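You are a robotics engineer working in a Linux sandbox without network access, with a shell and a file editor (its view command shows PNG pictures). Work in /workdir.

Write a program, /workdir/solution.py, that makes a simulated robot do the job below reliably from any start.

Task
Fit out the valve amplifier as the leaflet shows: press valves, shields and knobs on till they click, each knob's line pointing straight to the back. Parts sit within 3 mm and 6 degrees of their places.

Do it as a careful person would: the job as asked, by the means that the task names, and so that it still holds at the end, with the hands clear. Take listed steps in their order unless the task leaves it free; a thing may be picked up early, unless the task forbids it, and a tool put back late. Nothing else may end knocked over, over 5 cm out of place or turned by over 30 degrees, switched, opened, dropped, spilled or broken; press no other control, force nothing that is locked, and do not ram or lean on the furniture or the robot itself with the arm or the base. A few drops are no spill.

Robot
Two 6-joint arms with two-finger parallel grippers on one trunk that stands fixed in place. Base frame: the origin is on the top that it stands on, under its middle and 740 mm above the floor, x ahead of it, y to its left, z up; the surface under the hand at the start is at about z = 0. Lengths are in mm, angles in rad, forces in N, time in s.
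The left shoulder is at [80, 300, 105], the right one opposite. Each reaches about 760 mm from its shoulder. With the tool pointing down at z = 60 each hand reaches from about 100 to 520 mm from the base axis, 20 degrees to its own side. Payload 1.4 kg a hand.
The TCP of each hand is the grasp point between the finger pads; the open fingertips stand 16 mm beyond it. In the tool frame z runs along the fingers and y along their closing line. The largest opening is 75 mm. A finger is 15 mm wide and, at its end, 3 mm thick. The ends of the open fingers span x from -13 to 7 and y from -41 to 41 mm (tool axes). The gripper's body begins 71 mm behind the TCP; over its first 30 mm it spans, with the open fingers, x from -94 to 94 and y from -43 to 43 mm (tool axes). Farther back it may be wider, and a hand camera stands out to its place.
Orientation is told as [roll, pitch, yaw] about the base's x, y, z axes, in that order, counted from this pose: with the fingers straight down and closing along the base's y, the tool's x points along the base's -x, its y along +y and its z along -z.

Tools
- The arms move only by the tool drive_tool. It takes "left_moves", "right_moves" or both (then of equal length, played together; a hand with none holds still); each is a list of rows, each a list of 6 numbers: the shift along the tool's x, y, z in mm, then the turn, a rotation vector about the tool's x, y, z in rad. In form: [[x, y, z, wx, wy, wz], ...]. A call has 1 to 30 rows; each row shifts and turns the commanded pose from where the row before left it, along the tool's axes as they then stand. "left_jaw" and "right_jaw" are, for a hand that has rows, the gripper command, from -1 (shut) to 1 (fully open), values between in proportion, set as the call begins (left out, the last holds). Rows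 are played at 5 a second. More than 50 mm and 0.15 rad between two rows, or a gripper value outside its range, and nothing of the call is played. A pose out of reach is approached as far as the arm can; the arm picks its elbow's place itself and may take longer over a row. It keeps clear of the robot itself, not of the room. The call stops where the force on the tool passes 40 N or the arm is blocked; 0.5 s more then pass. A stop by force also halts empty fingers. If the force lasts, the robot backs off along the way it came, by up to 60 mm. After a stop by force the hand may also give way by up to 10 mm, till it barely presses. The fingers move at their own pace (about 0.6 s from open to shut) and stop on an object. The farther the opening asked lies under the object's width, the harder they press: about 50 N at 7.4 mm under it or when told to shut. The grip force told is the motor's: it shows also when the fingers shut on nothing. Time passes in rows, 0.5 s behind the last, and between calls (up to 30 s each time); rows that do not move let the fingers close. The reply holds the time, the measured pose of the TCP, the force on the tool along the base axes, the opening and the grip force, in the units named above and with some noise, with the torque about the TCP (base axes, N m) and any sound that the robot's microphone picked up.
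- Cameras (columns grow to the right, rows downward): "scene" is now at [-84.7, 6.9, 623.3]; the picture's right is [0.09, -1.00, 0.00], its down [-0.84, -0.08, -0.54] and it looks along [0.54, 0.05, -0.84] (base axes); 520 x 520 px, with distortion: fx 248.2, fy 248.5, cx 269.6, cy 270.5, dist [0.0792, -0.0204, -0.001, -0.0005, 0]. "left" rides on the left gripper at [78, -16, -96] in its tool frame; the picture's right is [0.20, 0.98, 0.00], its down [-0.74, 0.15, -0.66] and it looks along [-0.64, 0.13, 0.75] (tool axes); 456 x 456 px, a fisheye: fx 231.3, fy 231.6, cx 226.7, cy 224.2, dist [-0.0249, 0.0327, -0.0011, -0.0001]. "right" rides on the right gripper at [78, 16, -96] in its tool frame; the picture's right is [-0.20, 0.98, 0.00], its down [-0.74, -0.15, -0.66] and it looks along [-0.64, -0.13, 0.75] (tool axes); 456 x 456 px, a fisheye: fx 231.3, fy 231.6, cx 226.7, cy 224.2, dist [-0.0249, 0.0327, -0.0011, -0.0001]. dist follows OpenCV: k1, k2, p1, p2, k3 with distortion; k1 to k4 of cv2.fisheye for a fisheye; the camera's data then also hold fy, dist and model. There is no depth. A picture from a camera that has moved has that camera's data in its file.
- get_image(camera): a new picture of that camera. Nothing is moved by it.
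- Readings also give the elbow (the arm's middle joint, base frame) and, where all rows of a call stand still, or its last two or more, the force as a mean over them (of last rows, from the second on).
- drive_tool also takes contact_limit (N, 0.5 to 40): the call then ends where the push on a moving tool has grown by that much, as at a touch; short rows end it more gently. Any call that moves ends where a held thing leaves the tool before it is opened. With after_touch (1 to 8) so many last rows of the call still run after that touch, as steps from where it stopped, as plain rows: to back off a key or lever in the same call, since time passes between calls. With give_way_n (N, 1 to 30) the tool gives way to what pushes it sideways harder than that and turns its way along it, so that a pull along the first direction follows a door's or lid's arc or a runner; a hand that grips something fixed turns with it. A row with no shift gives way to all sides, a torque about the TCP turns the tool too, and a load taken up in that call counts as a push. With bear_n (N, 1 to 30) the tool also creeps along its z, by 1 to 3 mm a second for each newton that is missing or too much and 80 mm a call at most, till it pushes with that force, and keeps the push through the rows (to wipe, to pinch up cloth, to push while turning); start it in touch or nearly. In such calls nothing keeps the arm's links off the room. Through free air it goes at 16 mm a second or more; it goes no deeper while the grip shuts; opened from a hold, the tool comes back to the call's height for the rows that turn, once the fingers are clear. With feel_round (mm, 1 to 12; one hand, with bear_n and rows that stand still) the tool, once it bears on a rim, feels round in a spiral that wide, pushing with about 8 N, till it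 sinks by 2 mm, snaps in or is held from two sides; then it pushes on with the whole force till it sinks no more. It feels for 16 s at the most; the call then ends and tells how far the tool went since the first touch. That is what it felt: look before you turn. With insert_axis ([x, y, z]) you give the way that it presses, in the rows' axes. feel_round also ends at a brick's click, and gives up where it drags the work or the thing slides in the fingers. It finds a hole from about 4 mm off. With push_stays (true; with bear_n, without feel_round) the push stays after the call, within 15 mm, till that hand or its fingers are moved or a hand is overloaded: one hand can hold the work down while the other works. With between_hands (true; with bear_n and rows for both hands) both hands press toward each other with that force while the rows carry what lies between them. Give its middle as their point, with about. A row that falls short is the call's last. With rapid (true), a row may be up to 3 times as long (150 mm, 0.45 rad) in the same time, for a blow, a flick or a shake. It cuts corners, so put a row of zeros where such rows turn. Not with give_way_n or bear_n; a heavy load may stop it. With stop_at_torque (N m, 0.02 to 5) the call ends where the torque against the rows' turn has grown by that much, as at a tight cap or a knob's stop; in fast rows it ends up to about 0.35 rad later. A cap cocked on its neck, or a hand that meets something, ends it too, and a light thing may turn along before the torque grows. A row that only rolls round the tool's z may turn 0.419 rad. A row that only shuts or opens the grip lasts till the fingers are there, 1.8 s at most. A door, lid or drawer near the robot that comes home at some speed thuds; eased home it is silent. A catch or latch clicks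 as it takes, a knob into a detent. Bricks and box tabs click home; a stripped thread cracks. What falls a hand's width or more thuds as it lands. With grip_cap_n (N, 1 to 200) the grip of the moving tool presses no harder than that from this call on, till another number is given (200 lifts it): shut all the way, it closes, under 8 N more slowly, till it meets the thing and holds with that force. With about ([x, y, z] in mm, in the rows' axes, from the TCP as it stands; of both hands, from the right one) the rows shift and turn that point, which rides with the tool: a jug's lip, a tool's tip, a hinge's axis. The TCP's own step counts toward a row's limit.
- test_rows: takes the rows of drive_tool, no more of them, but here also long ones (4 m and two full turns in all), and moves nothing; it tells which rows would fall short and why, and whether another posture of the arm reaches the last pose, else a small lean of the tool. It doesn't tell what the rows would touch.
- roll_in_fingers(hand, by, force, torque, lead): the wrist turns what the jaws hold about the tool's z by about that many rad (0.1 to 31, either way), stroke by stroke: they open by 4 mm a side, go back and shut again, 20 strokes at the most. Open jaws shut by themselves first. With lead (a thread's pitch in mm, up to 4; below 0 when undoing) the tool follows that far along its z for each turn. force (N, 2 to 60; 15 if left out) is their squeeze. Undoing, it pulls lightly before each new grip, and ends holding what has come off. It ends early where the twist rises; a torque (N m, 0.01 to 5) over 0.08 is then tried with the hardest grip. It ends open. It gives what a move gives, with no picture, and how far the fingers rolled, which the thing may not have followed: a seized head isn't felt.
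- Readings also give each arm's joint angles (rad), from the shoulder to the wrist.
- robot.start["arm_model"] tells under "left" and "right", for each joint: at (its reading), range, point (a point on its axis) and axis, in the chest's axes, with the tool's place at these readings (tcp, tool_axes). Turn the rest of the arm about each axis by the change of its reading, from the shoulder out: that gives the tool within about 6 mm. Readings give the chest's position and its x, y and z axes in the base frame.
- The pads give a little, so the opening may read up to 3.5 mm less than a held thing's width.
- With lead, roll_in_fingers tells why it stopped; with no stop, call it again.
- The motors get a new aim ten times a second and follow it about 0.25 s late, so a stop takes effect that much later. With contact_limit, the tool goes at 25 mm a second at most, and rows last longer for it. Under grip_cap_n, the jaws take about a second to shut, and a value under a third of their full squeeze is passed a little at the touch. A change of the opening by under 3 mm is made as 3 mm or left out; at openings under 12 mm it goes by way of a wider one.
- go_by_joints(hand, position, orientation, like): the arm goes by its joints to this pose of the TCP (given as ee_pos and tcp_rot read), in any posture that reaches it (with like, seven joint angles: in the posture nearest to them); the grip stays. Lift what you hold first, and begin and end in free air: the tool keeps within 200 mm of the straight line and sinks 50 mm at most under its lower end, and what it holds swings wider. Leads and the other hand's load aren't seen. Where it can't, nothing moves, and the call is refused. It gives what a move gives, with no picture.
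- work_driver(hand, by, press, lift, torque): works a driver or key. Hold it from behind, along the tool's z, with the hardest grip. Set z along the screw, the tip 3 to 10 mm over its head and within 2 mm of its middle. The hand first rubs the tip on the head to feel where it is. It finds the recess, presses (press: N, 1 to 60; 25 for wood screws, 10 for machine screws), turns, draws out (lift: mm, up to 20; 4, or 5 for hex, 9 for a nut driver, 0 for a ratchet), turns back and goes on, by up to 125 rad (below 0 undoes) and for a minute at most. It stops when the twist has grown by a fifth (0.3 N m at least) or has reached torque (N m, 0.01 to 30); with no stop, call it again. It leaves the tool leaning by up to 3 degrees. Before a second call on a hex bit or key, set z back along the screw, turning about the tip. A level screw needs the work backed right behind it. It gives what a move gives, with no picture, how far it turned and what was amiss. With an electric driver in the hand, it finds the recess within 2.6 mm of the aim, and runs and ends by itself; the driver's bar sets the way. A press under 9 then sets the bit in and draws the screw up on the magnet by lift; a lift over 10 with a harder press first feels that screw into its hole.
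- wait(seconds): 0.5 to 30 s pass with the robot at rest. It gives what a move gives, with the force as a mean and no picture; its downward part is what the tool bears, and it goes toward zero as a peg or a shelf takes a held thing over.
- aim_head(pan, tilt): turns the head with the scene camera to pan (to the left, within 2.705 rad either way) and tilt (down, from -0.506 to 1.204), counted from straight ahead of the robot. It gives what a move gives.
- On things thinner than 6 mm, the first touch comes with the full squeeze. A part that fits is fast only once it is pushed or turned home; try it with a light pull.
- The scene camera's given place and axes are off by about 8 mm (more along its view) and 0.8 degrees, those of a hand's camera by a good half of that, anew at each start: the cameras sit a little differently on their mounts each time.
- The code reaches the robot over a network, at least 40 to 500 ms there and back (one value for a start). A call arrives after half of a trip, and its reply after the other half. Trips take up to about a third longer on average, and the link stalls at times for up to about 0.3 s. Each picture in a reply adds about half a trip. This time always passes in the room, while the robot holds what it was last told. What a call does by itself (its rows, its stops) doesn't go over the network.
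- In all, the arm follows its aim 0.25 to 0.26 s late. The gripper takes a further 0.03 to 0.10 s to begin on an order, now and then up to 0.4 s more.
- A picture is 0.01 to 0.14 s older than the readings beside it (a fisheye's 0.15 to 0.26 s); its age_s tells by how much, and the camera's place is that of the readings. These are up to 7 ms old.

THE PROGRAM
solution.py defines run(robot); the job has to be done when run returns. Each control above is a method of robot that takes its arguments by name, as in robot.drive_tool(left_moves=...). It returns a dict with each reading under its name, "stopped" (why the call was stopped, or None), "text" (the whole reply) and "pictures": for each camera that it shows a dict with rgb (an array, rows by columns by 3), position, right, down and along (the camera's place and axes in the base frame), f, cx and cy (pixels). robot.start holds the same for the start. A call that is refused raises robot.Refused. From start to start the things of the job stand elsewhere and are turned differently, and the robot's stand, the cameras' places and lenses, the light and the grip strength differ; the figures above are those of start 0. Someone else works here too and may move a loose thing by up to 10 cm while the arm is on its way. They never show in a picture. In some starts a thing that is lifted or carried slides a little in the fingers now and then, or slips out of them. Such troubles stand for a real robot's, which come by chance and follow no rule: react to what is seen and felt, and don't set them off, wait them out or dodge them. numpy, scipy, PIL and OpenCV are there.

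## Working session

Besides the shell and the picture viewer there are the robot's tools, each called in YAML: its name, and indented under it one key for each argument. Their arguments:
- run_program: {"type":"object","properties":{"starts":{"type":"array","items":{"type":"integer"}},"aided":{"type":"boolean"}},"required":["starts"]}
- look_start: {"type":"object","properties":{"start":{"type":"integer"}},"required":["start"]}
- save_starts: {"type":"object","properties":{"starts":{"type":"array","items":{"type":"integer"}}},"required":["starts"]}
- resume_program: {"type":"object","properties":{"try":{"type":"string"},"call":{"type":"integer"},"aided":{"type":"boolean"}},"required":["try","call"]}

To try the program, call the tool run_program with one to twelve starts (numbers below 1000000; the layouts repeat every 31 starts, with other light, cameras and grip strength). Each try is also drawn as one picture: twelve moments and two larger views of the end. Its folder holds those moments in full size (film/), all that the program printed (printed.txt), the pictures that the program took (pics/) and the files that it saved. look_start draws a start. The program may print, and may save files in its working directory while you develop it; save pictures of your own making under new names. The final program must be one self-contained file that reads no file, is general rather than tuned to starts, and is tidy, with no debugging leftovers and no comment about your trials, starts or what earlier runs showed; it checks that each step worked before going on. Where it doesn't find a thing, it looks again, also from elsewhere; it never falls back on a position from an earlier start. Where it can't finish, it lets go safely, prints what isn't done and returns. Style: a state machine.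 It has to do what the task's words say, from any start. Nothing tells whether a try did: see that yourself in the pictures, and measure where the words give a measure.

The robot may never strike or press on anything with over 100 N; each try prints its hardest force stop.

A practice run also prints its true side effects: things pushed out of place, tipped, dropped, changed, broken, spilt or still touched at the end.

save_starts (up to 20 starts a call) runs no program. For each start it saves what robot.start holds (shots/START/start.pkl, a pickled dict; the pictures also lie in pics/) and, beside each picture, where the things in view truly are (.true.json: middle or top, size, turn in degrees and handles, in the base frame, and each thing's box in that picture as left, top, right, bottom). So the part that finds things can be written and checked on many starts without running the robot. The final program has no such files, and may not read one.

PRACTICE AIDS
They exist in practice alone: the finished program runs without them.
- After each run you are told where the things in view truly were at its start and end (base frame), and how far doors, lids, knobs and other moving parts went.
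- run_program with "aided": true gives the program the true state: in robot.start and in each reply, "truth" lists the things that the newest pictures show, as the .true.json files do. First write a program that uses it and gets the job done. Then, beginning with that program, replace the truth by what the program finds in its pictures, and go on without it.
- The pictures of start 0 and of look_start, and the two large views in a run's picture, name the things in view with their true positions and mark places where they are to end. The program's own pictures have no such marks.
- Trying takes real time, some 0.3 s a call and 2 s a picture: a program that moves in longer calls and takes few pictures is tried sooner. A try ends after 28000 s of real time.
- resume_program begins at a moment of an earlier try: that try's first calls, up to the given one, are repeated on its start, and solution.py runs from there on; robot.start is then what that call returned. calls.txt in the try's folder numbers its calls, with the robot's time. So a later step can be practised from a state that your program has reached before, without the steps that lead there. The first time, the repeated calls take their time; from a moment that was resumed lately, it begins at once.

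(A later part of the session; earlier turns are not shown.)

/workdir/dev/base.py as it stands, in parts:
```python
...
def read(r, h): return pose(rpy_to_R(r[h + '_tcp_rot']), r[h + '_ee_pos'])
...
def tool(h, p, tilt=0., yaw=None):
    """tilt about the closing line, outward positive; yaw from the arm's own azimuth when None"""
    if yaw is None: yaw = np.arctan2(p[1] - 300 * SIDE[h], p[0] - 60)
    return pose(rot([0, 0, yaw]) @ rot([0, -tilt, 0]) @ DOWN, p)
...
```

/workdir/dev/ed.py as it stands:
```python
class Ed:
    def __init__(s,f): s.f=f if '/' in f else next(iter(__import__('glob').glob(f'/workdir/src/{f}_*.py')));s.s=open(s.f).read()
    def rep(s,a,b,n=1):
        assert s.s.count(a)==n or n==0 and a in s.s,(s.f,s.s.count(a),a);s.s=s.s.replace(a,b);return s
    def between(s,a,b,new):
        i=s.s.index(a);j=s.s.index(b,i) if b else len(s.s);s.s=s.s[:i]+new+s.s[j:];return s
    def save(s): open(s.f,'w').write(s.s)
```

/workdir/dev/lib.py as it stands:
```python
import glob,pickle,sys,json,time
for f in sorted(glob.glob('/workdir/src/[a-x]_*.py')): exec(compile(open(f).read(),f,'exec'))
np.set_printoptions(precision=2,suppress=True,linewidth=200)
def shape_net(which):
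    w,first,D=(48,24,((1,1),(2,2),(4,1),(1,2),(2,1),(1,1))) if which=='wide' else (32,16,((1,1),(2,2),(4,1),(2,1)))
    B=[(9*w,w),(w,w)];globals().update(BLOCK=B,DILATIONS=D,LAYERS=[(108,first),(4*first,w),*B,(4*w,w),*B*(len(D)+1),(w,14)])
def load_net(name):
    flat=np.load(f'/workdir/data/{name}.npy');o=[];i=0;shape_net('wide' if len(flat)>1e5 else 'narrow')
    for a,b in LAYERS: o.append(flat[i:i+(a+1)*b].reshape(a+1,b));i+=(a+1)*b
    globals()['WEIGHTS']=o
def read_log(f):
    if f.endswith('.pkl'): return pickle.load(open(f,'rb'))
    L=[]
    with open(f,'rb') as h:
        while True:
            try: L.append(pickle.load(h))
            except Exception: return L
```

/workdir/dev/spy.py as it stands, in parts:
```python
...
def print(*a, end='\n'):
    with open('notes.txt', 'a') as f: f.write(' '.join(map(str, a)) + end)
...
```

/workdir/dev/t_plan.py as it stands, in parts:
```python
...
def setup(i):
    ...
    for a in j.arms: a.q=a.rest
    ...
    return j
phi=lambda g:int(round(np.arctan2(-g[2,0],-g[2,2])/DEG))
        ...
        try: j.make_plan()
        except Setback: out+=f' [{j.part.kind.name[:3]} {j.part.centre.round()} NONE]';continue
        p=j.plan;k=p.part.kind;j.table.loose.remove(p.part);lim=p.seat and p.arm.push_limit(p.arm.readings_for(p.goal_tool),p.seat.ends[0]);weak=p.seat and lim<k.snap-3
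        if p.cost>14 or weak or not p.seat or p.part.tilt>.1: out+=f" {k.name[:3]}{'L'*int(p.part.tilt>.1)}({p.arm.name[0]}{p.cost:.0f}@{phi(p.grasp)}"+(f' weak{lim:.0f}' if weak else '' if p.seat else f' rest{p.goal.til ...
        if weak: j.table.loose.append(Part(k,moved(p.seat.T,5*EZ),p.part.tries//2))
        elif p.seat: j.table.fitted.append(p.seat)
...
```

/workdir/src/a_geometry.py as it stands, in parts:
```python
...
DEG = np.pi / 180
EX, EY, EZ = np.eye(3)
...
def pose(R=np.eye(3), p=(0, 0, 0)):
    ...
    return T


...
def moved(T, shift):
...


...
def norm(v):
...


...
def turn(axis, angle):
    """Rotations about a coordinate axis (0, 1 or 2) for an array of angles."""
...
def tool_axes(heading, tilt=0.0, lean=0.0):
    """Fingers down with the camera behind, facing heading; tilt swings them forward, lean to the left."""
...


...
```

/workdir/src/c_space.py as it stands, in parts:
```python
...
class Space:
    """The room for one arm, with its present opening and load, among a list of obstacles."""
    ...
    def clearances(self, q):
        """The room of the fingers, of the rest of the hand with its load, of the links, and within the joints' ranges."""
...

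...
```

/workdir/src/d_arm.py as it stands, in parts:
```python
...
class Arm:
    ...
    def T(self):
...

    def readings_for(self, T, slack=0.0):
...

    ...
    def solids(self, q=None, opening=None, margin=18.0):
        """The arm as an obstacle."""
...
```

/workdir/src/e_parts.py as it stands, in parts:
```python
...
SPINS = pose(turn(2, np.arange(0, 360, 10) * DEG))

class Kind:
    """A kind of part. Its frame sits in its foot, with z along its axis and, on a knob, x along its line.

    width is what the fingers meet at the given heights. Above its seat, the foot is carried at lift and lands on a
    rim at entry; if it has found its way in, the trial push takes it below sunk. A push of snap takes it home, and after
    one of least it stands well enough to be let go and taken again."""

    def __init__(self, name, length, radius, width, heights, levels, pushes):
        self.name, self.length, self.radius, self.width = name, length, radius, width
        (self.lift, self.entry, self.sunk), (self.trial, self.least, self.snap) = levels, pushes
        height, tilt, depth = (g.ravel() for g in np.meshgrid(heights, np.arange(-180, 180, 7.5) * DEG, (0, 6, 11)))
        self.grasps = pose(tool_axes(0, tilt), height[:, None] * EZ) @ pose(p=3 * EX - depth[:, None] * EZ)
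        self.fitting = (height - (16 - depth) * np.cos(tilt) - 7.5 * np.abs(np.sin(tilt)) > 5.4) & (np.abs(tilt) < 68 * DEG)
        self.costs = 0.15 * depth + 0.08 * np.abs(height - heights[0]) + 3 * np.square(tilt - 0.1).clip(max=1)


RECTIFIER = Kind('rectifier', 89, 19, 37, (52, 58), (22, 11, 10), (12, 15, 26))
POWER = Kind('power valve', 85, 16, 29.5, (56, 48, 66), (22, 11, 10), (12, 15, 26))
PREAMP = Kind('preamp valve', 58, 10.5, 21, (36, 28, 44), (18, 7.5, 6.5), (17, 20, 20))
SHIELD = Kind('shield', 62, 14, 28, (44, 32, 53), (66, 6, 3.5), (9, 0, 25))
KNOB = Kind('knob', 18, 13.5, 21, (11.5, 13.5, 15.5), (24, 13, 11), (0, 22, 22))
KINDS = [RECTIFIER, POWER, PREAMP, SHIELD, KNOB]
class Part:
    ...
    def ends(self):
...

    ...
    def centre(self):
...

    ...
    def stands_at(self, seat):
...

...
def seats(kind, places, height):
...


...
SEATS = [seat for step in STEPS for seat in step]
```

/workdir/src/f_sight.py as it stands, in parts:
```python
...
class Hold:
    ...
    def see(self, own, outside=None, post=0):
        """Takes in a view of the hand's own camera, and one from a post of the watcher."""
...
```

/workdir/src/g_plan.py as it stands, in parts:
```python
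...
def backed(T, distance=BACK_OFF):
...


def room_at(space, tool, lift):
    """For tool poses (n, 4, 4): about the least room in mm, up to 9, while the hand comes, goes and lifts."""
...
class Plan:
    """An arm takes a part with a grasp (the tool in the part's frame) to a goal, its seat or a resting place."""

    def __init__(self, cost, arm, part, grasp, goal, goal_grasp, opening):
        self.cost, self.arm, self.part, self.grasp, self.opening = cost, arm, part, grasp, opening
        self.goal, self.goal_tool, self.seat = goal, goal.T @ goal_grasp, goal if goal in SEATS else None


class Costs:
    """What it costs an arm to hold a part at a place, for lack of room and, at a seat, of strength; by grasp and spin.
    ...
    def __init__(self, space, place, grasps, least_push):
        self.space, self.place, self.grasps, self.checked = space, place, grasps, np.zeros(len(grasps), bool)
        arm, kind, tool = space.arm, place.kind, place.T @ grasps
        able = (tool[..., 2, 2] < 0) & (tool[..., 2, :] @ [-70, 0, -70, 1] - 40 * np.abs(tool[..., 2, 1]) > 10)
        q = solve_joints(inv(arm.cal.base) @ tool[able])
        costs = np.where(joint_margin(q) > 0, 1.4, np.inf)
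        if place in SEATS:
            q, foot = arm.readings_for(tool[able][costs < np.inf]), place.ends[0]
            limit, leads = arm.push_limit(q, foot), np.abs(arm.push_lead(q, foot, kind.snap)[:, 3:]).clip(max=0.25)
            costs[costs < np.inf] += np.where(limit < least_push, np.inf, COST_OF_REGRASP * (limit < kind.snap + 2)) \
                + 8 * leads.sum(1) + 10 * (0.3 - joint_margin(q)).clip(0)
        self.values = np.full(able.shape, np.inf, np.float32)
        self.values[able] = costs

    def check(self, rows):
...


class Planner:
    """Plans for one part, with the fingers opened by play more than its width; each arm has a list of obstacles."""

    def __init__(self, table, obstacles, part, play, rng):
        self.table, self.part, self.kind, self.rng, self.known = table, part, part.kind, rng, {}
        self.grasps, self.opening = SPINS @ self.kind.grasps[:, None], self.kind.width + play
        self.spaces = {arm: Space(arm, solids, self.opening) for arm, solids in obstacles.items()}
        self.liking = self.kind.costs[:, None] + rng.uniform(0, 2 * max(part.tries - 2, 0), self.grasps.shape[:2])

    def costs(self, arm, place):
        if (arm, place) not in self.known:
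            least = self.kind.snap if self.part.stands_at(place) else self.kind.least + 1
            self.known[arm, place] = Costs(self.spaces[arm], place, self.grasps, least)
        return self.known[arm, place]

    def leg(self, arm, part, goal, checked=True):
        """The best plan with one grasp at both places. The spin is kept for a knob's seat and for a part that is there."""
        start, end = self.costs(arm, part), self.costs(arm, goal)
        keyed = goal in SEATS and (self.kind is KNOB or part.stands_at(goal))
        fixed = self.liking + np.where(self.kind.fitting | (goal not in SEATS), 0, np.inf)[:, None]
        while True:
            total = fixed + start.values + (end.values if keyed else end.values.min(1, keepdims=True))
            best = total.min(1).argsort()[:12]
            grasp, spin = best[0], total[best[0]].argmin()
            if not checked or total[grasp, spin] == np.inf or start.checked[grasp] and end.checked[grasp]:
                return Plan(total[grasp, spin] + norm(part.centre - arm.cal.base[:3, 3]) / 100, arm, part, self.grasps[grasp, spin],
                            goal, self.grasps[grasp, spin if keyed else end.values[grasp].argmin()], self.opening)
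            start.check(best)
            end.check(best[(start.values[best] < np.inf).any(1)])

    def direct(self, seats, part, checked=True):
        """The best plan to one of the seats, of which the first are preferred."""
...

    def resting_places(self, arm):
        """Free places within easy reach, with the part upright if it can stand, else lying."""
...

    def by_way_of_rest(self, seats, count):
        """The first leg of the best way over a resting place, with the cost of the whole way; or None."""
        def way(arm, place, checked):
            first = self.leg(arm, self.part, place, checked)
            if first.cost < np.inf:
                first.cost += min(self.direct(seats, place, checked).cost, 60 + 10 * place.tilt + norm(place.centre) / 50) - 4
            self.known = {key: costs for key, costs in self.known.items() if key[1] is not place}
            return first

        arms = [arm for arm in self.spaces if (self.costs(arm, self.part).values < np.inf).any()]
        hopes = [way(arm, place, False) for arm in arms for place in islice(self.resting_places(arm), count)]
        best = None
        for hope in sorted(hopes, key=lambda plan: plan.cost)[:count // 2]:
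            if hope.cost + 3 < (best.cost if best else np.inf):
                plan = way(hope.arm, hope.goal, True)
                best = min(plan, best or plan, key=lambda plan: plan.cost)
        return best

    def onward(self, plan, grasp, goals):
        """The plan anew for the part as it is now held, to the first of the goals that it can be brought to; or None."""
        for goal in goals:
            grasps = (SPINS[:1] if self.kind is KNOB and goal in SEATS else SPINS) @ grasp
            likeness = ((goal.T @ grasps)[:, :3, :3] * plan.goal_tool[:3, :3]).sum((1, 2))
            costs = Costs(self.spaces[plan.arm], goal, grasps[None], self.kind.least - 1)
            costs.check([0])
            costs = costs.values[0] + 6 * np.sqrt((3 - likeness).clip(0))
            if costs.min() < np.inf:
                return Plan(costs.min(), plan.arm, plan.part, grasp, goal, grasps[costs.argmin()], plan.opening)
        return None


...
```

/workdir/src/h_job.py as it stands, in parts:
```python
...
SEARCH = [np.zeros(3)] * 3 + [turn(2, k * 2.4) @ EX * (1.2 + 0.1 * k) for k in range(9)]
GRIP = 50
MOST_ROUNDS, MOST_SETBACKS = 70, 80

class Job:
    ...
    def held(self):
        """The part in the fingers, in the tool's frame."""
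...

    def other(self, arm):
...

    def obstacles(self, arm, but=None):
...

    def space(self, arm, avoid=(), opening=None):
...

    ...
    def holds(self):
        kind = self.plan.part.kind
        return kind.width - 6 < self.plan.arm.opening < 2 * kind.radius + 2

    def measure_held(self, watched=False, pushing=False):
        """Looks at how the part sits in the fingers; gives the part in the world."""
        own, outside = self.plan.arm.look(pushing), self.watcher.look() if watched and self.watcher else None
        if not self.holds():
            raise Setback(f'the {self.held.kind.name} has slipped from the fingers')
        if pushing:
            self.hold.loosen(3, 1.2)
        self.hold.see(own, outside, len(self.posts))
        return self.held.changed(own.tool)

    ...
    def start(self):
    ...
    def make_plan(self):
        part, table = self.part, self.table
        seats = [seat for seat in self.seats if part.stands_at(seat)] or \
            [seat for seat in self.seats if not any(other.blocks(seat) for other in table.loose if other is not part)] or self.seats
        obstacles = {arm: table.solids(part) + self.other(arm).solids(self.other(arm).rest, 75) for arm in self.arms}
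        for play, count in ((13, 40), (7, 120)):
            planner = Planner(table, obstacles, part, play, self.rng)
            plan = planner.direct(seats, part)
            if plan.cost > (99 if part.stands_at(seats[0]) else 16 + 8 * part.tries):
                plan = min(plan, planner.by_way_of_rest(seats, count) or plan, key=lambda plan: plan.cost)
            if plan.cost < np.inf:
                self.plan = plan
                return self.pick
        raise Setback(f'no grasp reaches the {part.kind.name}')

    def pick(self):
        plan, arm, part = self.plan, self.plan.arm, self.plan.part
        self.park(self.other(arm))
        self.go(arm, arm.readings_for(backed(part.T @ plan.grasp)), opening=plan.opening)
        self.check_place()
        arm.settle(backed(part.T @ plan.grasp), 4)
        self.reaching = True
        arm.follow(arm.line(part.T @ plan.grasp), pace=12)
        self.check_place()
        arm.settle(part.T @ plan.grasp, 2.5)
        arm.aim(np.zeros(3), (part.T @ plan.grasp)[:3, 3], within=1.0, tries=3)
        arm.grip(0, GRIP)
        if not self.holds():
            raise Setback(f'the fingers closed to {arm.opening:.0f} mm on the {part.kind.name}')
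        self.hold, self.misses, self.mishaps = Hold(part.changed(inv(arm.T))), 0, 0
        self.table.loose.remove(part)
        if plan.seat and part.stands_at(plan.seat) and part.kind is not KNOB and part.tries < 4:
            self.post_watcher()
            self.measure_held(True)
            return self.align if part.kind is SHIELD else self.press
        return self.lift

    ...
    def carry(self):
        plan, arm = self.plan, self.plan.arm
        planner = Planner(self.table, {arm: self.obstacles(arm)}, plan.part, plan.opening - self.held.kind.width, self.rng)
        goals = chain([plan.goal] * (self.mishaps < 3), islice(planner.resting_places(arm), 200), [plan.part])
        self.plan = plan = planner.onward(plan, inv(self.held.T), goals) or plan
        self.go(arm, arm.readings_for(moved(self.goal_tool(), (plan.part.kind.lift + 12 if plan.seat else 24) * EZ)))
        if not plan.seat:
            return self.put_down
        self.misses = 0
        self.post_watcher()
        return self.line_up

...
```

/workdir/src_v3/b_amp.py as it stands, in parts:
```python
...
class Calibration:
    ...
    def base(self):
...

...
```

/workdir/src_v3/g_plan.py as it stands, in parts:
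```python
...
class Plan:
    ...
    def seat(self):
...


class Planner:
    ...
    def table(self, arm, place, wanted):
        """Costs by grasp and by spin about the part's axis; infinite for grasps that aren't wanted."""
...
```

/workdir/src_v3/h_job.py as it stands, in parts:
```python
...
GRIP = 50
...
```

```bash
cd /workdir && python3 - <<'E'
exec(open('dev/ed.py').read())
Ed('g').rep('''        arms = [arm for arm in self.spaces if (self.costs(arm, self.part).values < np.inf).any()]
''','''        for arm in self.spaces:
            self.costs(arm, self.part).check(slice(None))
        arms = [arm for arm in self.spaces if (self.costs(arm, self.part).values < np.inf).any()]
''').save()
Ed('dev/t_plan.py').rep("out+=f' [{j.part.kind.name[:3]} {j.part.centre.round()} NONE]';continue","\n            out+=f' [{j.part.kind.name[:3]} {j.part.centre.round()} NONE]'\n            if j.part.tries>2: break\n            continue").save()
E
cat > /tmp/dbg.py <<'E'
__name__='x';exec(open('dev/t_plan.py').read())
for lay,c in((2,(-62,357)),(33,(-62,357))):
  j=setup(lay);part=min(j.table.loose,key=lambda p:norm(p.centre[:2]-c));j.table.loose=[part];print(part.ends)
  for arm in j.arms:
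    obs=j.table.solids(part)+j.other(arm).solids();pl=Planner(j.table,{arm:obs},part,7,j.rng);C=pl.costs(arm,part);ok=C.values<np.inf;T=part.T@pl.grasps[ok];sp=pl.spaces[arm]
    r=room_at(sp,T,24);print(arm.name,ok.sum(),(r>0).sum(),r.max())
    cl=sp.clearances(arm.readings_for(T));k=np.argsort(-cl.min(1))[:4];print(np.column_stack([cl[k],(T[k][:,:3,2]),arm.readings_for(T[k]),r[k]]))
    for k in k[:1]:
        for P in (T[k],backed(T[k],20),backed(T[k]),moved(T[k],24*EZ)): print('  ',sp.clearances(arm.readings_for(P)[None]))
E
python3 /tmp/dbg.py; grep -h -i 'pre' runs/019_start2/notes.txt | cut -c1-200 | head
```

```text
[[-82.14 377.86  19.51]
 [-41.86 336.14  18.49]]
left 2228 0 -1.3269281906867434
[[ -1.53   5.21   2.12 127.53  -0.25   0.47  -0.84  -0.68   0.2    0.68   1.22   0.21   0.02  -1.53]
 [ -2.29  -1.16  -1.33 126.7   -0.14   0.58  -0.8   -0.78   0.22   0.7    1.22   0.32  -0.16  -1.33]
 [ -2.59  27.26   3.01 155.14  -0.31   0.08  -0.95  -0.42  -0.02   0.76   1.15  -0.05   0.41  -2.59]
 [ -3.55  30.     2.32 153.24  -0.35  -0.13  -0.93  -0.24  -0.05   0.78   1.15  -0.21   0.61  -3.55]]
   [[ -1.53   5.21   2.12 127.53]]
   [[11.32 18.84 10.37 94.42]]
   [[30.   30.   13.63 49.81]]
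   [[19.42 25.88  2.47 86.39]]
right 1147 5 2.5230471508295835
[[  1.93  14.66  30.    14.33  -0.43   0.45  -0.78   1.25   1.06  -0.91   1.06   0.59  -0.98  -0.42]
 [ -0.48   3.39  30.   138.68  -0.25   0.47  -0.84   1.3    0.89  -0.6    0.84   0.38  -1.     2.52]
 [ -0.72   5.81  30.     7.59  -0.16   0.4   -0.9    1.22   0.85  -0.44   0.81   0.29   2.04  -2.1 ]
 [ -0.75  10.68  30.   190.95  -0.33   0.54  -0.77   1.28   0.84  -0.47   0.69   0.5   -0.99   2.25]]
   [[ 1.93 14.66 30.   14.33]]
   [[ 5.75 28.65 30.   11.14]]
   [[27.51 30.   30.   -4.4 ]]
   [[ 18.17  16.38  30.   -56.4 ]]
[[-41.86 336.14  19.51]
 [-82.14 377.86  18.49]]
left 2251 3 0.9000196522448336
[[  0.41  18.47   0.24 141.23  -0.37   0.15  -0.92  -0.43   0.03   0.77   1.18  -0.02   0.41   0.24]
 [ -1.54  17.23  15.55 140.44  -0.37   0.15  -0.92  -0.44   0.06   0.74   1.18  -0.02   0.4   -1.54]
 [ -1.58  -0.76   9.14 111.31  -0.31   0.52  -0.79  -0.67   0.28   0.66   1.26   0.22  -0.    -1.58]
 [ -1.6   25.55  21.26 139.06  -0.41  -0.05  -0.91  -0.26  -0.01   0.78   1.19  -0.16   0.62   0.9 ]]
   [[  0.41  18.47   0.24 141.23]]
   [[ 12.37  30.    28.67 107.82]]
   [[30.   30.   30.   63.17]]
   [[21.14 30.   10.89 97.79]]
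right 1226 14 4.168868585212952
[[ 1.55  4.17 30.   80.63 -0.48  0.5  -0.72  1.23  0.99 -0.75  0.9   0.67 -0.96  4.17]
 [ 1.41  8.9  30.   65.41 -0.48  0.5  -0.72  1.25  1.01 -0.79  0.91  0.67 -0.94  0.93]
 [ 0.36  1.32 30.   94.34 -0.48  0.5  -0.72  1.22  0.97 -0.71  0.9   0.68 -0.98  0.36]
 [ 0.28  9.19 30.    1.62 -0.34  0.35 -0.87  1.2   1.02 -0.74  1.05  0.46  2.05 -3.59]]
   [[ 1.55  4.17 30.   80.63]]
   [[ 6.29 14.94 30.   82.23]]
   [[24.08 30.   30.   76.78]]
   [[22.26 21.38 30.   38.12]]
```

```bash
cd /workdir && python3 - <<'E'
exec(open('dev/ed.py').read())
Ed('e').rep("(36, 28, 44)","(36, 28, 44, 20)").rep("(44, 32, 53)","(44, 32, 53, 18)").save()
E
(python3 dev/t_plan.py $(seq 0 30) $(seq 31 61) > /tmp/plan.txt 2>&1 &) ; sleep 420; cat /tmp/plan.txt; tail -2 data/net1.log
```

```text
0: shiL(r22@128 rest90) shiL(r23@68 weak18) shiL(r18@52) shiL(r23@52 weak21) knoL(r19@-120 rest90) knoL(r14@52) 13 legs 17 12s
1: preL(l15@60) preL(l20@90 rest90) preL(l15@52) shiL(r24@105 rest90) shiL(r30@68 weak17 narrow) shiL(r16@52) 13 legs 16 17s
2: preL(r30@-52 rest90) preL(r18@52) shiL(r28@68 weak19) [shi [  59. -188.   14.] NONE] shiL(r21@-45 weak16) [shi [  59. -188.   14.] NONE] [shi [  59. -188.   14.] NONE] 8 legs 13 11s
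3: preL(l20@-90 rest90) preL(l15@52) [shi [  73. -289.   23.] NONE] shiL(r32@-90 rest90) shiL(r18@-60 rest0) [shi [  73. -289.   23.] NONE] shiL(r24@60 weak18) shiL(l32@60 weak18) 13 legs 20 34s
4: preL(l14@60) shiL(r28@-98 rest90 narrow) shiL(r23@-52 weak14) shiL(r22@52 weak15) knoL(r7@15) 13 legs 16 14s
5: preL(l20@90 rest90) preL(l15@60) shiL(r15@45) shiL(r21@-45 weak15) shiL(r21@52 weak15) 13 legs 15 11s
6: preL(l14@60) [shi [  54. -361.   23.] NONE] shiL(r34@-60 weak15) shiL(r17@68 rest0) [shi [  54. -361.   23.] NONE] [shi [  54. -361.   23.] NONE] 8 legs 12 23s
7: preL(l20@-120 rest90) preL(l14@52) shiL(r23@68 weak16) shiL(r22@-52 weak14) shiL(r22@68 weak12) 13 legs 17 10s
8: preL(l11@45) preL(l19@75 rest90) preL(l15@60) shiL(r29@-90 rest90) shiL(r30@68 weak21) shiL(r26@68 weak19) shiL(r22@-45 weak16) 13 legs 18 15s
9: preL(l32@-120 rest90) preL(l24@52) shiL(r15@52) shiL(r23@68 weak18) shiL(r36@68 weak18) knoL(r6@7) 13 legs 16 12s
10: powL(l10@38) [pre [-154.  352.   10.] NONE] [pre [-154.  352.   10.] NONE] [pre [-154.  352.   10.] NONE] 5 legs 7 5s
11: preL(l13@60) shiL(r17@38) shiL(r35@90 rest90) shiL(r21@-45 weak15) shiL(r19@52) 13 legs 15 11s
12: preL(l21@-105 rest90) preL(l15@60) shiL(r24@68 weak13) 13 legs 15 11s
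13: preL(l20@-90 rest90) preL(l14@52) 13 legs 14 11s
14: shiL(r27@68 weak19) shiL(r22@-45 weak16) 13 legs 15 9s
15: preL(l21@-105 rest90) preL(l15@60) shiL(r23@60 weak18) shiL(r23@-45 weak16) knoL(r8@-15) 13 legs 16 11s
16: [shi [  70. -334.   23.] NONE] shiL(r21@-45 weak16) [shi [  90. -194.   18.] NONE] [shi [  70. -334.   23.] NONE] [shi [  90. -194.   18.] NONE] [shi [  70. -334.   23.] NONE] 7 legs 12 32s
17: preL(l14@60) preL(l28@75 rest90) preL(l15@52) shiL(r17@52) shiL(r22@60 weak13) kno(r9@-23 rest0) 13 legs 16 12s
18: shiL(r31@-98 rest90) shiL(r23@68 weak15) shiL(r23@-52 weak14) 13 legs 16 9s
19: shiL(r22@-45 weak15) shiL(r23@68 weak14) 13 legs 15 8s
20: preL(l14@60) shiL(r23@68 weak17) shiL(r31@128 rest90) shiL(r24@68 weak16) 13 legs 16 10s
21: shiL(r31@68) shiL(r28@68) shiL(r16@52) 13 legs 13 11s
22: knoL(r8@0) 13 legs 13 7s
23: preL(r25@112 rest90) preL(r15@60) shiL(r21@-45 weak15) shiL(r88@-90 rest90 narrow) [shi [   8. -376.   23.] NONE] shiL(r30@-98 rest90) [shi [   8. -376.   23.] NONE] shiL(r24@60 weak19) [shi [   8. -376.   23.] NONE] 8 legs 15 28s
24: shiL(r22@105 rest90) shiL(r31@68 weak18) shiL(r22@60 weak18) shiL(r20@52) 13 legs 15 13s
25: shiL(r18@68 rest0) shiL(r19@-52 rest0) shiL(r22@-45 weak16) 13 legs 15 26s
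26: preL(l23@52) shiL(r22@68 weak19) shiL(r16@60 rest0) shiL(r24@68 weak17) 13 legs 16 9s
27: [shi [  60. -241.   23.] NONE] shiL(r21@-52 weak14) [shi [  60. -241.   23.] NONE] [shi [  60. -241.   23.] NONE] 9 legs 11 26s
28: shiL(r21@-45 weak15) shiL(r17@52) knoL(r10@-15 rest30) 13 legs 15 9s
24000 2372s ce 0.416 err 2.02 pooled [1.38 2.2  1.56 2.33]
26000 2636s ce 0.406 err 2.03 pooled [1.38 2.23 1.57 2.35]
```

```bash
cd /workdir && cat > /tmp/dbg.py <<'E'
__name__='x';exec(open('dev/t_plan.py').read())
for lay,c in((6,(54,-361)),(27,(60,-241)),(16,(70,-334))):
  j=setup(lay);part=min(j.table.loose,key=lambda p:norm(p.centre[:2]-c));j.table.loose=[p for p in j.table.loose if p is part or p.kind is KNOB];print(part.ends.round().tolist());j.table.fitted=SEATS[:6]
  pl=Planner(j.table,{arm:j.table.solids(part)+j.other(arm).solids() for arm in j.arms},part,13,j.rng)
  for arm in j.arms:
    C=pl.costs(arm,part);C.check(slice(None));ok=C.values<np.inf;print(arm.name,ok.sum(),sorted(set(phi(g) for g in SHIELD.grasps[ok.any(1)])))
  P=list(islice(pl.resting_places(arm),12))
  print([(p.centre.round().astype(int).tolist(),int(p.tilt/DEG),round(pl.leg(arm,part,p,False).cost),pl.leg(arm,part,p).cost.round()) for p in P if pl.leg(arm,part,p,False).cost<np.inf])
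E
python3 /tmp/dbg.py; tail -n +30 /tmp/plan.txt
```

```text
[[27.0, -346.0, 22.0], [81.0, -376.0, 24.0]]
left 0 []
right 348 [75, 82, 90, 98, 105, 112, 120, 128, 135]
[([141, -93, 31], 0, 10, np.float64(inf)), ([144, -329, 31], 0, 10, np.float64(inf)), ([178, -239, 31], 0, 10, np.float64(inf)), ([171, -342, 31], 0, 10, np.float64(inf)), ([141, -119, 14], 90, 10, np.float64(11.0)), ([130, -208, 31], 0, 10, np.float64(inf)), ([146, -271, 31], 0, 10, np.float64(inf)), ([151, -153, 31], 0, 10, np.float64(inf)), ([170, -145, 31], 0, 10, np.float64(inf)), ([159, -121, 31], 0, 10, np.float64(inf)), ([111, -365, 31], 0, 10, np.float64(inf)), ([139, -214, 31], 0, 10, np.float64(inf))]
[[29.0, -244.0, 23.0], [91.0, -238.0, 23.0]]
left 0 []
right 305 [75, 82, 90, 98, 105, 112, 120, 128, 135, 142]
[([140, -339, 31], 0, 10, np.float64(inf)), ([113, -311, 31], 0, 10, np.float64(inf)), ([130, -234, 31], 0, 10, np.float64(inf)), ([110, -275, 31], 0, 10, np.float64(inf)), ([136, -99, 31], 0, 10, np.float64(inf)), ([152, -318, 31], 0, 10, np.float64(inf)), ([127, -236, 31], 0, 10, np.float64(inf)), ([24, -275, 40], 0, 12, np.float64(inf)), ([130, -207, 31], 0, 10, np.float64(inf)), ([158, -158, 31], 0, 10, np.float64(inf)), ([168, -292, 31], 0, 10, np.float64(inf)), ([149, -224, 31], 0, 10, np.float64(inf))]
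[[41.0, -322.0, 23.0], [99.0, -346.0, 23.0]]
left 2 [142]
right 451 [75, 82, 90, 98, 105, 112, 120, 128, 135, 142]
[([-5, -283, 40], 0, 12, np.float64(inf)), ([179, -245, 31], 0, 10, np.float64(inf)), ([119, -226, 31], 0, 10, np.float64(inf)), ([136, -145, 31], 0, 10, np.float64(inf)), ([173, -332, 31], 0, 10, np.float64(inf)), ([129, -254, 31], 0, 10, np.float64(inf)), ([48, -343, 40], 0, 10, np.float64(inf)), ([49, -335, 40], 0, 10, np.float64(inf)), ([141, -326, 31], 0, 10, np.float64(inf)), ([143, -317, 31], 0, 10, np.float64(inf)), ([126, -339, 31], 0, 10, np.float64(inf)), ([165, -175, 31], 0, 10, np.float64(inf))]
29: preL(r29@-112 rest90) preL(r15@60) shiL(r13@45) shiL(r31@68 weak17) 13 legs 15 11s
```

```bash
cd /workdir && pkill -f t_plan.py; python3 - <<'E'
exec(open('dev/ed.py').read())
e=Ed('e')
e.rep('''class Kind:''','''class Grip:
    """Grasps of one width, as poses of the tool in a part's frame, with what they cost and whether they suit a seat."""

    def __init__(self, width, force, grasps, costs, fitting):
        self.width, self.force, self.grasps, self.costs, self.fitting = width, force, SPINS @ grasps[:, None], costs, fitting


def grip_across(width, heights):
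    height, tilt, depth = (g.ravel() for g in np.meshgrid(heights, np.arange(-180, 180, 7.5) * DEG, (0, 6, 11)))
    return Grip(width, 50, pose(tool_axes(0, tilt), height[:, None] * EZ) @ pose(p=3 * EX - depth[:, None] * EZ),
                0.15 * depth + 0.08 * np.abs(height - heights[0]) + 3 * np.square(tilt - 0.1).clip(max=1),
                (height - (16 - depth) * np.cos(tilt) - 7.5 * np.abs(np.sin(tilt)) > 5.4) & (np.abs(tilt) < 68 * DEG))


def grip_by_ends(length):
    side, depth = (g.ravel() for g in np.meshgrid((-1, 1), (5, 8, 11)))
    return Grip(length, 12, pose(turn(0, side * np.pi / 2), length / 2 * EZ) @ pose(p=2 * EX - depth[:, None] * EZ),
                0.15 * depth, side == 0)


class Kind:''')
e.between("        height, tilt, depth = (g.ravel() for g in np.meshgrid(heights, np.arange(-180, 180, 7.5) * DEG, (0, 6, 11)))\n        self.grasps","\n\nRECTIFIER","        self.across, self.by_ends = grip_across(width, heights), grip_by_ends(length) if length < 68 else None\n")
e.rep("        self.name, self.length, self.radius, self.width = name, length, radius, width\n","        self.name, self.length, self.radius = name, length, radius\n")
e.save()
g=Ed('g')
g.rep('''    def __init__(self, cost, arm, part, grasp, goal, goal_grasp, opening):
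        self.cost, self.arm, self.part, self.grasp, self.opening = cost, arm, part, grasp, opening
''','''    def __init__(self, planner, cost, arm, grasp, goal, goal_grasp):
        self.part, self.grip, self.opening = planner.part, planner.grip, planner.opening
        self.cost, self.arm, self.grasp = cost, arm, grasp
''')
g.rep('''        able = (tool[..., 2, 2] < 0) & (tool[..., 2, :] @ [-70, 0, -70, 1] - 40 * np.abs(tool[..., 2, 1]) > 10)
''','''        bulk = space.hand[space.hand[:, 3] > 12]
        able = (tool[..., 2, 2] < 0) & ((tool[..., 2, :3] @ bulk[:, :3].T - bulk[:, 3]).min(-1) + tool[..., 2, 3] > 0)
''')
g.between('    """Plans for one part','    def costs(self','''    """Plans for one part, taken with a grip whose fingers are that far open; each arm has a list of obstacles."""

    def __init__(self, table, obstacles, part, grip, opening, rng):
        self.table, self.part, self.kind, self.grip, self.opening, self.rng = table, part, part.kind, grip, opening, rng
        self.spaces, self.known = {arm: Space(arm, solids, opening) for arm, solids in obstacles.items()}, {}
        self.liking = grip.costs[:, None] + rng.uniform(0, 2 * max(part.tries - 2, 0), grip.grasps.shape[:2])

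''')
g.rep("Costs(self.spaces[arm], place, self.grasps, least)","Costs(self.spaces[arm], place, self.grip.grasps, least)").rep("self.kind.fitting","self.grip.fitting")
g.between("                return Plan(total[grasp, spin]","            start.check(best)","""                grasps, cost = self.grip.grasps[grasp], total[grasp, spin] + norm(part.centre - arm.cal.base[:3, 3]) / 100
                return Plan(self, cost, arm, grasps[spin], goal, grasps[spin if keyed else end.values[grasp].argmin()])
""")
g.rep("Plan(costs.min(), plan.arm, plan.part, grasp, goal, grasps[costs.argmin()], plan.opening)","Plan(self, costs.min(), plan.arm, grasp, goal, grasps[costs.argmin()])")
g.rep("""        for hope in sorted(hopes, key=lambda plan: plan.cost)[:count // 2]:
            if hope.cost + 3 < (best.cost if best else np.inf):""","""        for k, hope in enumerate(sorted(hopes, key=lambda plan: plan.cost)):
            if hope.cost + 2 + 0.4 * k < (best.cost if best else np.inf):""")
g.rep("first.cost += min(self.direct(seats, place, checked).cost, 60","first.cost += min(self.direct(seats, place, checked).cost, 60")
g.rep('''        def way(arm, place, checked):
            first = self.leg(arm, self.part, place, checked)
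            if first.cost < np.inf:
                first.cost += min(self.direct(seats, place, checked).cost, 60 + 10 * place.tilt + norm(place.centre) / 50) - 4
            self.known = {key: costs for key, costs in self.known.items() if key[1] is not place}
            return first
''','''        def way(arm, place, checked):
            first = self.leg(arm, self.part, place, checked)
            if first.cost < np.inf:
                first.cost += min(then.direct(seats, place, checked).cost, 60 + 10 * place.tilt + norm(place.centre) / 50) - 4
            for planner in (self, then):
                planner.known = {key: costs for key, costs in planner.known.items() if key[1] is not place}
            return first
''')
g.rep('''    def by_way_of_rest(self, seats, count):
        """The first leg of the best way over a resting place, with the cost of the whole way; or None."""''','''    def by_way_of_rest(self, then, seats, count):
        """The first leg of the best way over a resting place, with the cost of the whole; the planner then plans the second."""''')
g.save()
h=Ed('h')
h.rep("GRIP = 50\n","").rep("arm.grip(0, GRIP)","arm.grip(0, plan.grip.force)")
h.rep('''        kind = self.plan.part.kind
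        return kind.width - 6 < self.plan.arm.opening < 2 * kind.radius + 2''','''        return -6 < self.plan.arm.opening - self.plan.grip.width < 8''')
h.between("        for play, count in ((13, 40)","            if plan.cost < np.inf","""        kind, planners = part.kind, []
        for grip, play, count in [(kind.across, 13, 40), (kind.across, 7, 80), (kind.by_ends, 13, 80)][:3 if kind.by_ends else 2]:
            planners.append(Planner(table, obstacles, part, grip, grip.width + play, self.rng))
            plan = planners[-1].direct(seats, part)
            if plan.cost > (99 if part.stands_at(seats[0]) else 16 + 8 * part.tries):
                plan = min(plan, planners[-1].by_way_of_rest(planners[0], seats, count) or plan, key=lambda plan: plan.cost)
""")
h.rep("plan.part, plan.opening - self.held.kind.width, self.rng)","plan.part, plan.grip, plan.opening, self.rng)")
h.rep("        self.hold.see(own, outside, len(self.posts))\n","        if self.plan.grip is self.held.kind.across:\n            self.hold.see(own, outside, len(self.posts))\n")
h.save()
Ed('dev/t_plan.py').rep("(' narrow' if p.opening<k.width+10 else '')","(' ENDS' if p.grip is k.by_ends else ' narrow' if p.opening<p.grip.width+10 else '')").save()
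E
timeout 400 python3 dev/t_plan.py 2 6 10 16 23 27 3 41 33
```

```text
2: preL(r30@-52 rest90) preL(r18@52) shiL(r28@68 weak19) shiL(r28@-180 rest90 ENDS) shiL(r21@-45 weak16) shiL(r24@60 weak20) 13 legs 18 14s
6: preL(l14@60) shiL(r89@120 rest90) shiL(r31@-68 rest90) shiL(r23@68 weak16) shiL(r23@-45 weak15) shiL(r30@120 rest90) shiL(r24@60 weak13) 13 legs 19 13s
10: powL(l10@38) [pre [-154.  352.   10.] NONE] [pre [-154.  352.   10.] NONE] [pre [-154.  352.   10.] NONE] 5 legs 7 4s
16: shiL(r28@82 rest90) shiL(r21@-45 weak15) shiL(r33@90 rest90) shiL(r22@-45 weak15) shiL(r25@-52 weak14) 13 legs 18 11s
23: preL(r26@112 rest90) preL(r14@52) shiL(r21@-45 weak15) shiL(r29@-82 rest90) shiL(r28@90 rest90) shiL(r22@-45 weak15) shiL(r23@68 weak14) 13 legs 19 11s
27: shiL(r28@90 rest90) shiL(r21@-45 weak15) shiL(r23@-45 weak16) 13 legs 15 9s
3: preL(l20@-90 rest90) preL(l15@60) shiL(l35@-90 rest90) shiL(r24@-75 rest90) shiL(r18@-60 rest0) shiL(r20@52) shiL(l24@60 weak19) 13 legs 18 19s
41: powL(l22@60 weak19) preL(l21@60 narrow) shiL(r28@90 rest90 narrow) shiL(r31@98 rest90) shiL(r23@-52 weak14) shiL(l25@-45 weak16) 13 legs 18 12s
33: preL(r25@135 rest90) preL(r16@52) shiL(r21@-45 weak16) shiL(r32@-180 rest90 ENDS) shiL(r29@82 rest90 narrow) shiL(r29@68 weak19) shiL(r20@52) 13 legs 18 14s
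```

```bash
cd /workdir && cat > /tmp/dbg.py <<'E'
__name__='x';exec(open('dev/t_plan.py').read())
amp,boards,parts=pickle.load(open('data/found_start10.pkl','rb'));print(boards[1].round(2));print([(k,Part(KINDS[k],T).ends.round().tolist()) for k,T in parts if k<3 and T[2,2]<.9])
for lay,c in((10,(-154,352)),):
  j=setup(lay);part=min(j.table.loose,key=lambda p:norm(p.centre[:2]-c));j.table.loose=[part];print(part.ends)
  for arm in j.arms:
   for grip,op in((PREAMP.across,28),(PREAMP.by_ends,68)):
    obs=j.table.solids(part)+j.other(arm).solids();pl=Planner(j.table,{arm:obs},part,grip,op,j.rng);C=pl.costs(arm,part);ok=C.values<np.inf;T=part.T@grip.grasps[ok];sp=pl.spaces[arm]
    r=room_at(sp,T,24);print(arm.name,op,ok.sum(),(r>0).sum(),r.max())
    cl=sp.clearances(arm.readings_for(T));k=np.argsort(-cl.min(1))[:3];print(np.column_stack([cl[k],(T[k][:,:3,2]),arm.readings_for(T[k]),r[k]]))
E
python3 /tmp/dbg.py; python3 - <<'E'
import cv2
a=cv2.imread('/workdir/shots/10/pics/000_scene.png');b=cv2.imread('/workdir/shots/10/pics/000_left.png')
import numpy as np
cv2.imwrite('/tmp/a.png',np.hstack([cv2.resize(a[200:460,0:260],(684,684),interpolation=cv2.INTER_CUBIC),cv2.resize(b,(684,684))]))
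E
```

```text
[[  1.    -0.     0.     0.52]
 [  0.     1.     0.   294.94]
 [  0.     0.     1.     0.  ]
 [  0.     0.     0.     1.  ]]
[(2, [[-157.0, 380.0, 11.0], [-145.0, 323.0, 11.0]]), (1, [[-127.0, 299.0, 8.0], [-45.0, 313.0, 23.0]])]
[[-148.47  323.54   10.51]
 [-159.53  380.46    9.49]]
left 28 1872 0 -0.4006823037520064
[[ -2.05   4.34  14.05 135.56  -0.38   0.42  -0.82  -0.7    0.07   0.91   1.2    0.08   0.76 -15.92]
 [ -2.19   5.24  -1.76 137.25  -0.38   0.42  -0.82  -0.67   0.05   0.93   1.19   0.09   0.78  -1.76]
 [ -2.9   28.16   4.55 118.63  -0.51   0.02  -0.86  -0.29  -0.05   0.91   1.24  -0.13   1.16 -13.44]]
left 68 21 0 -91.27816027086993
[[  1.77  -1.88 -91.28 149.7   -0.49  -0.11  -0.87   0.14   0.07   0.86   1.16  -0.04  -0.03 -91.28]
 [ -0.82  -4.01 -95.62 155.01  -0.49  -0.11  -0.87   0.14   0.07   0.87   1.15  -0.04  -0.03 -95.62]
 [ -3.42  -5.75 -99.87 160.36  -0.49  -0.11  -0.87   0.14   0.07   0.88   1.13  -0.04  -0.03 -99.87]]
right 28 245 0 -6.930699150900828
[[ -9.93  -3.26  30.   135.75  -0.61   0.68  -0.41   1.19   1.04  -0.48   0.21   0.96   0.31  -6.93]
 [-11.01   4.55  30.   184.89  -0.53   0.7   -0.48   1.22   0.97  -0.43   0.24   0.84   0.17  -8.01]
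 [-11.25  12.56  30.    50.91  -0.58   0.6   -0.55   1.22   1.14  -0.82   0.66   0.85   0.03  -8.25]]Traceback (most recent call last):
  File "/tmp/dbg.py", line 8, in <module>
    r=room_at(sp,T,24);print(arm.name,op,ok.sum(),(r>0).sum(),r.max())
                                                              ~~~~~^^
    return umr_maximum(a, axis, None, out, keepdims, initial, where)
ValueError: zero-size array to reduction operation maximum which has no identity
```

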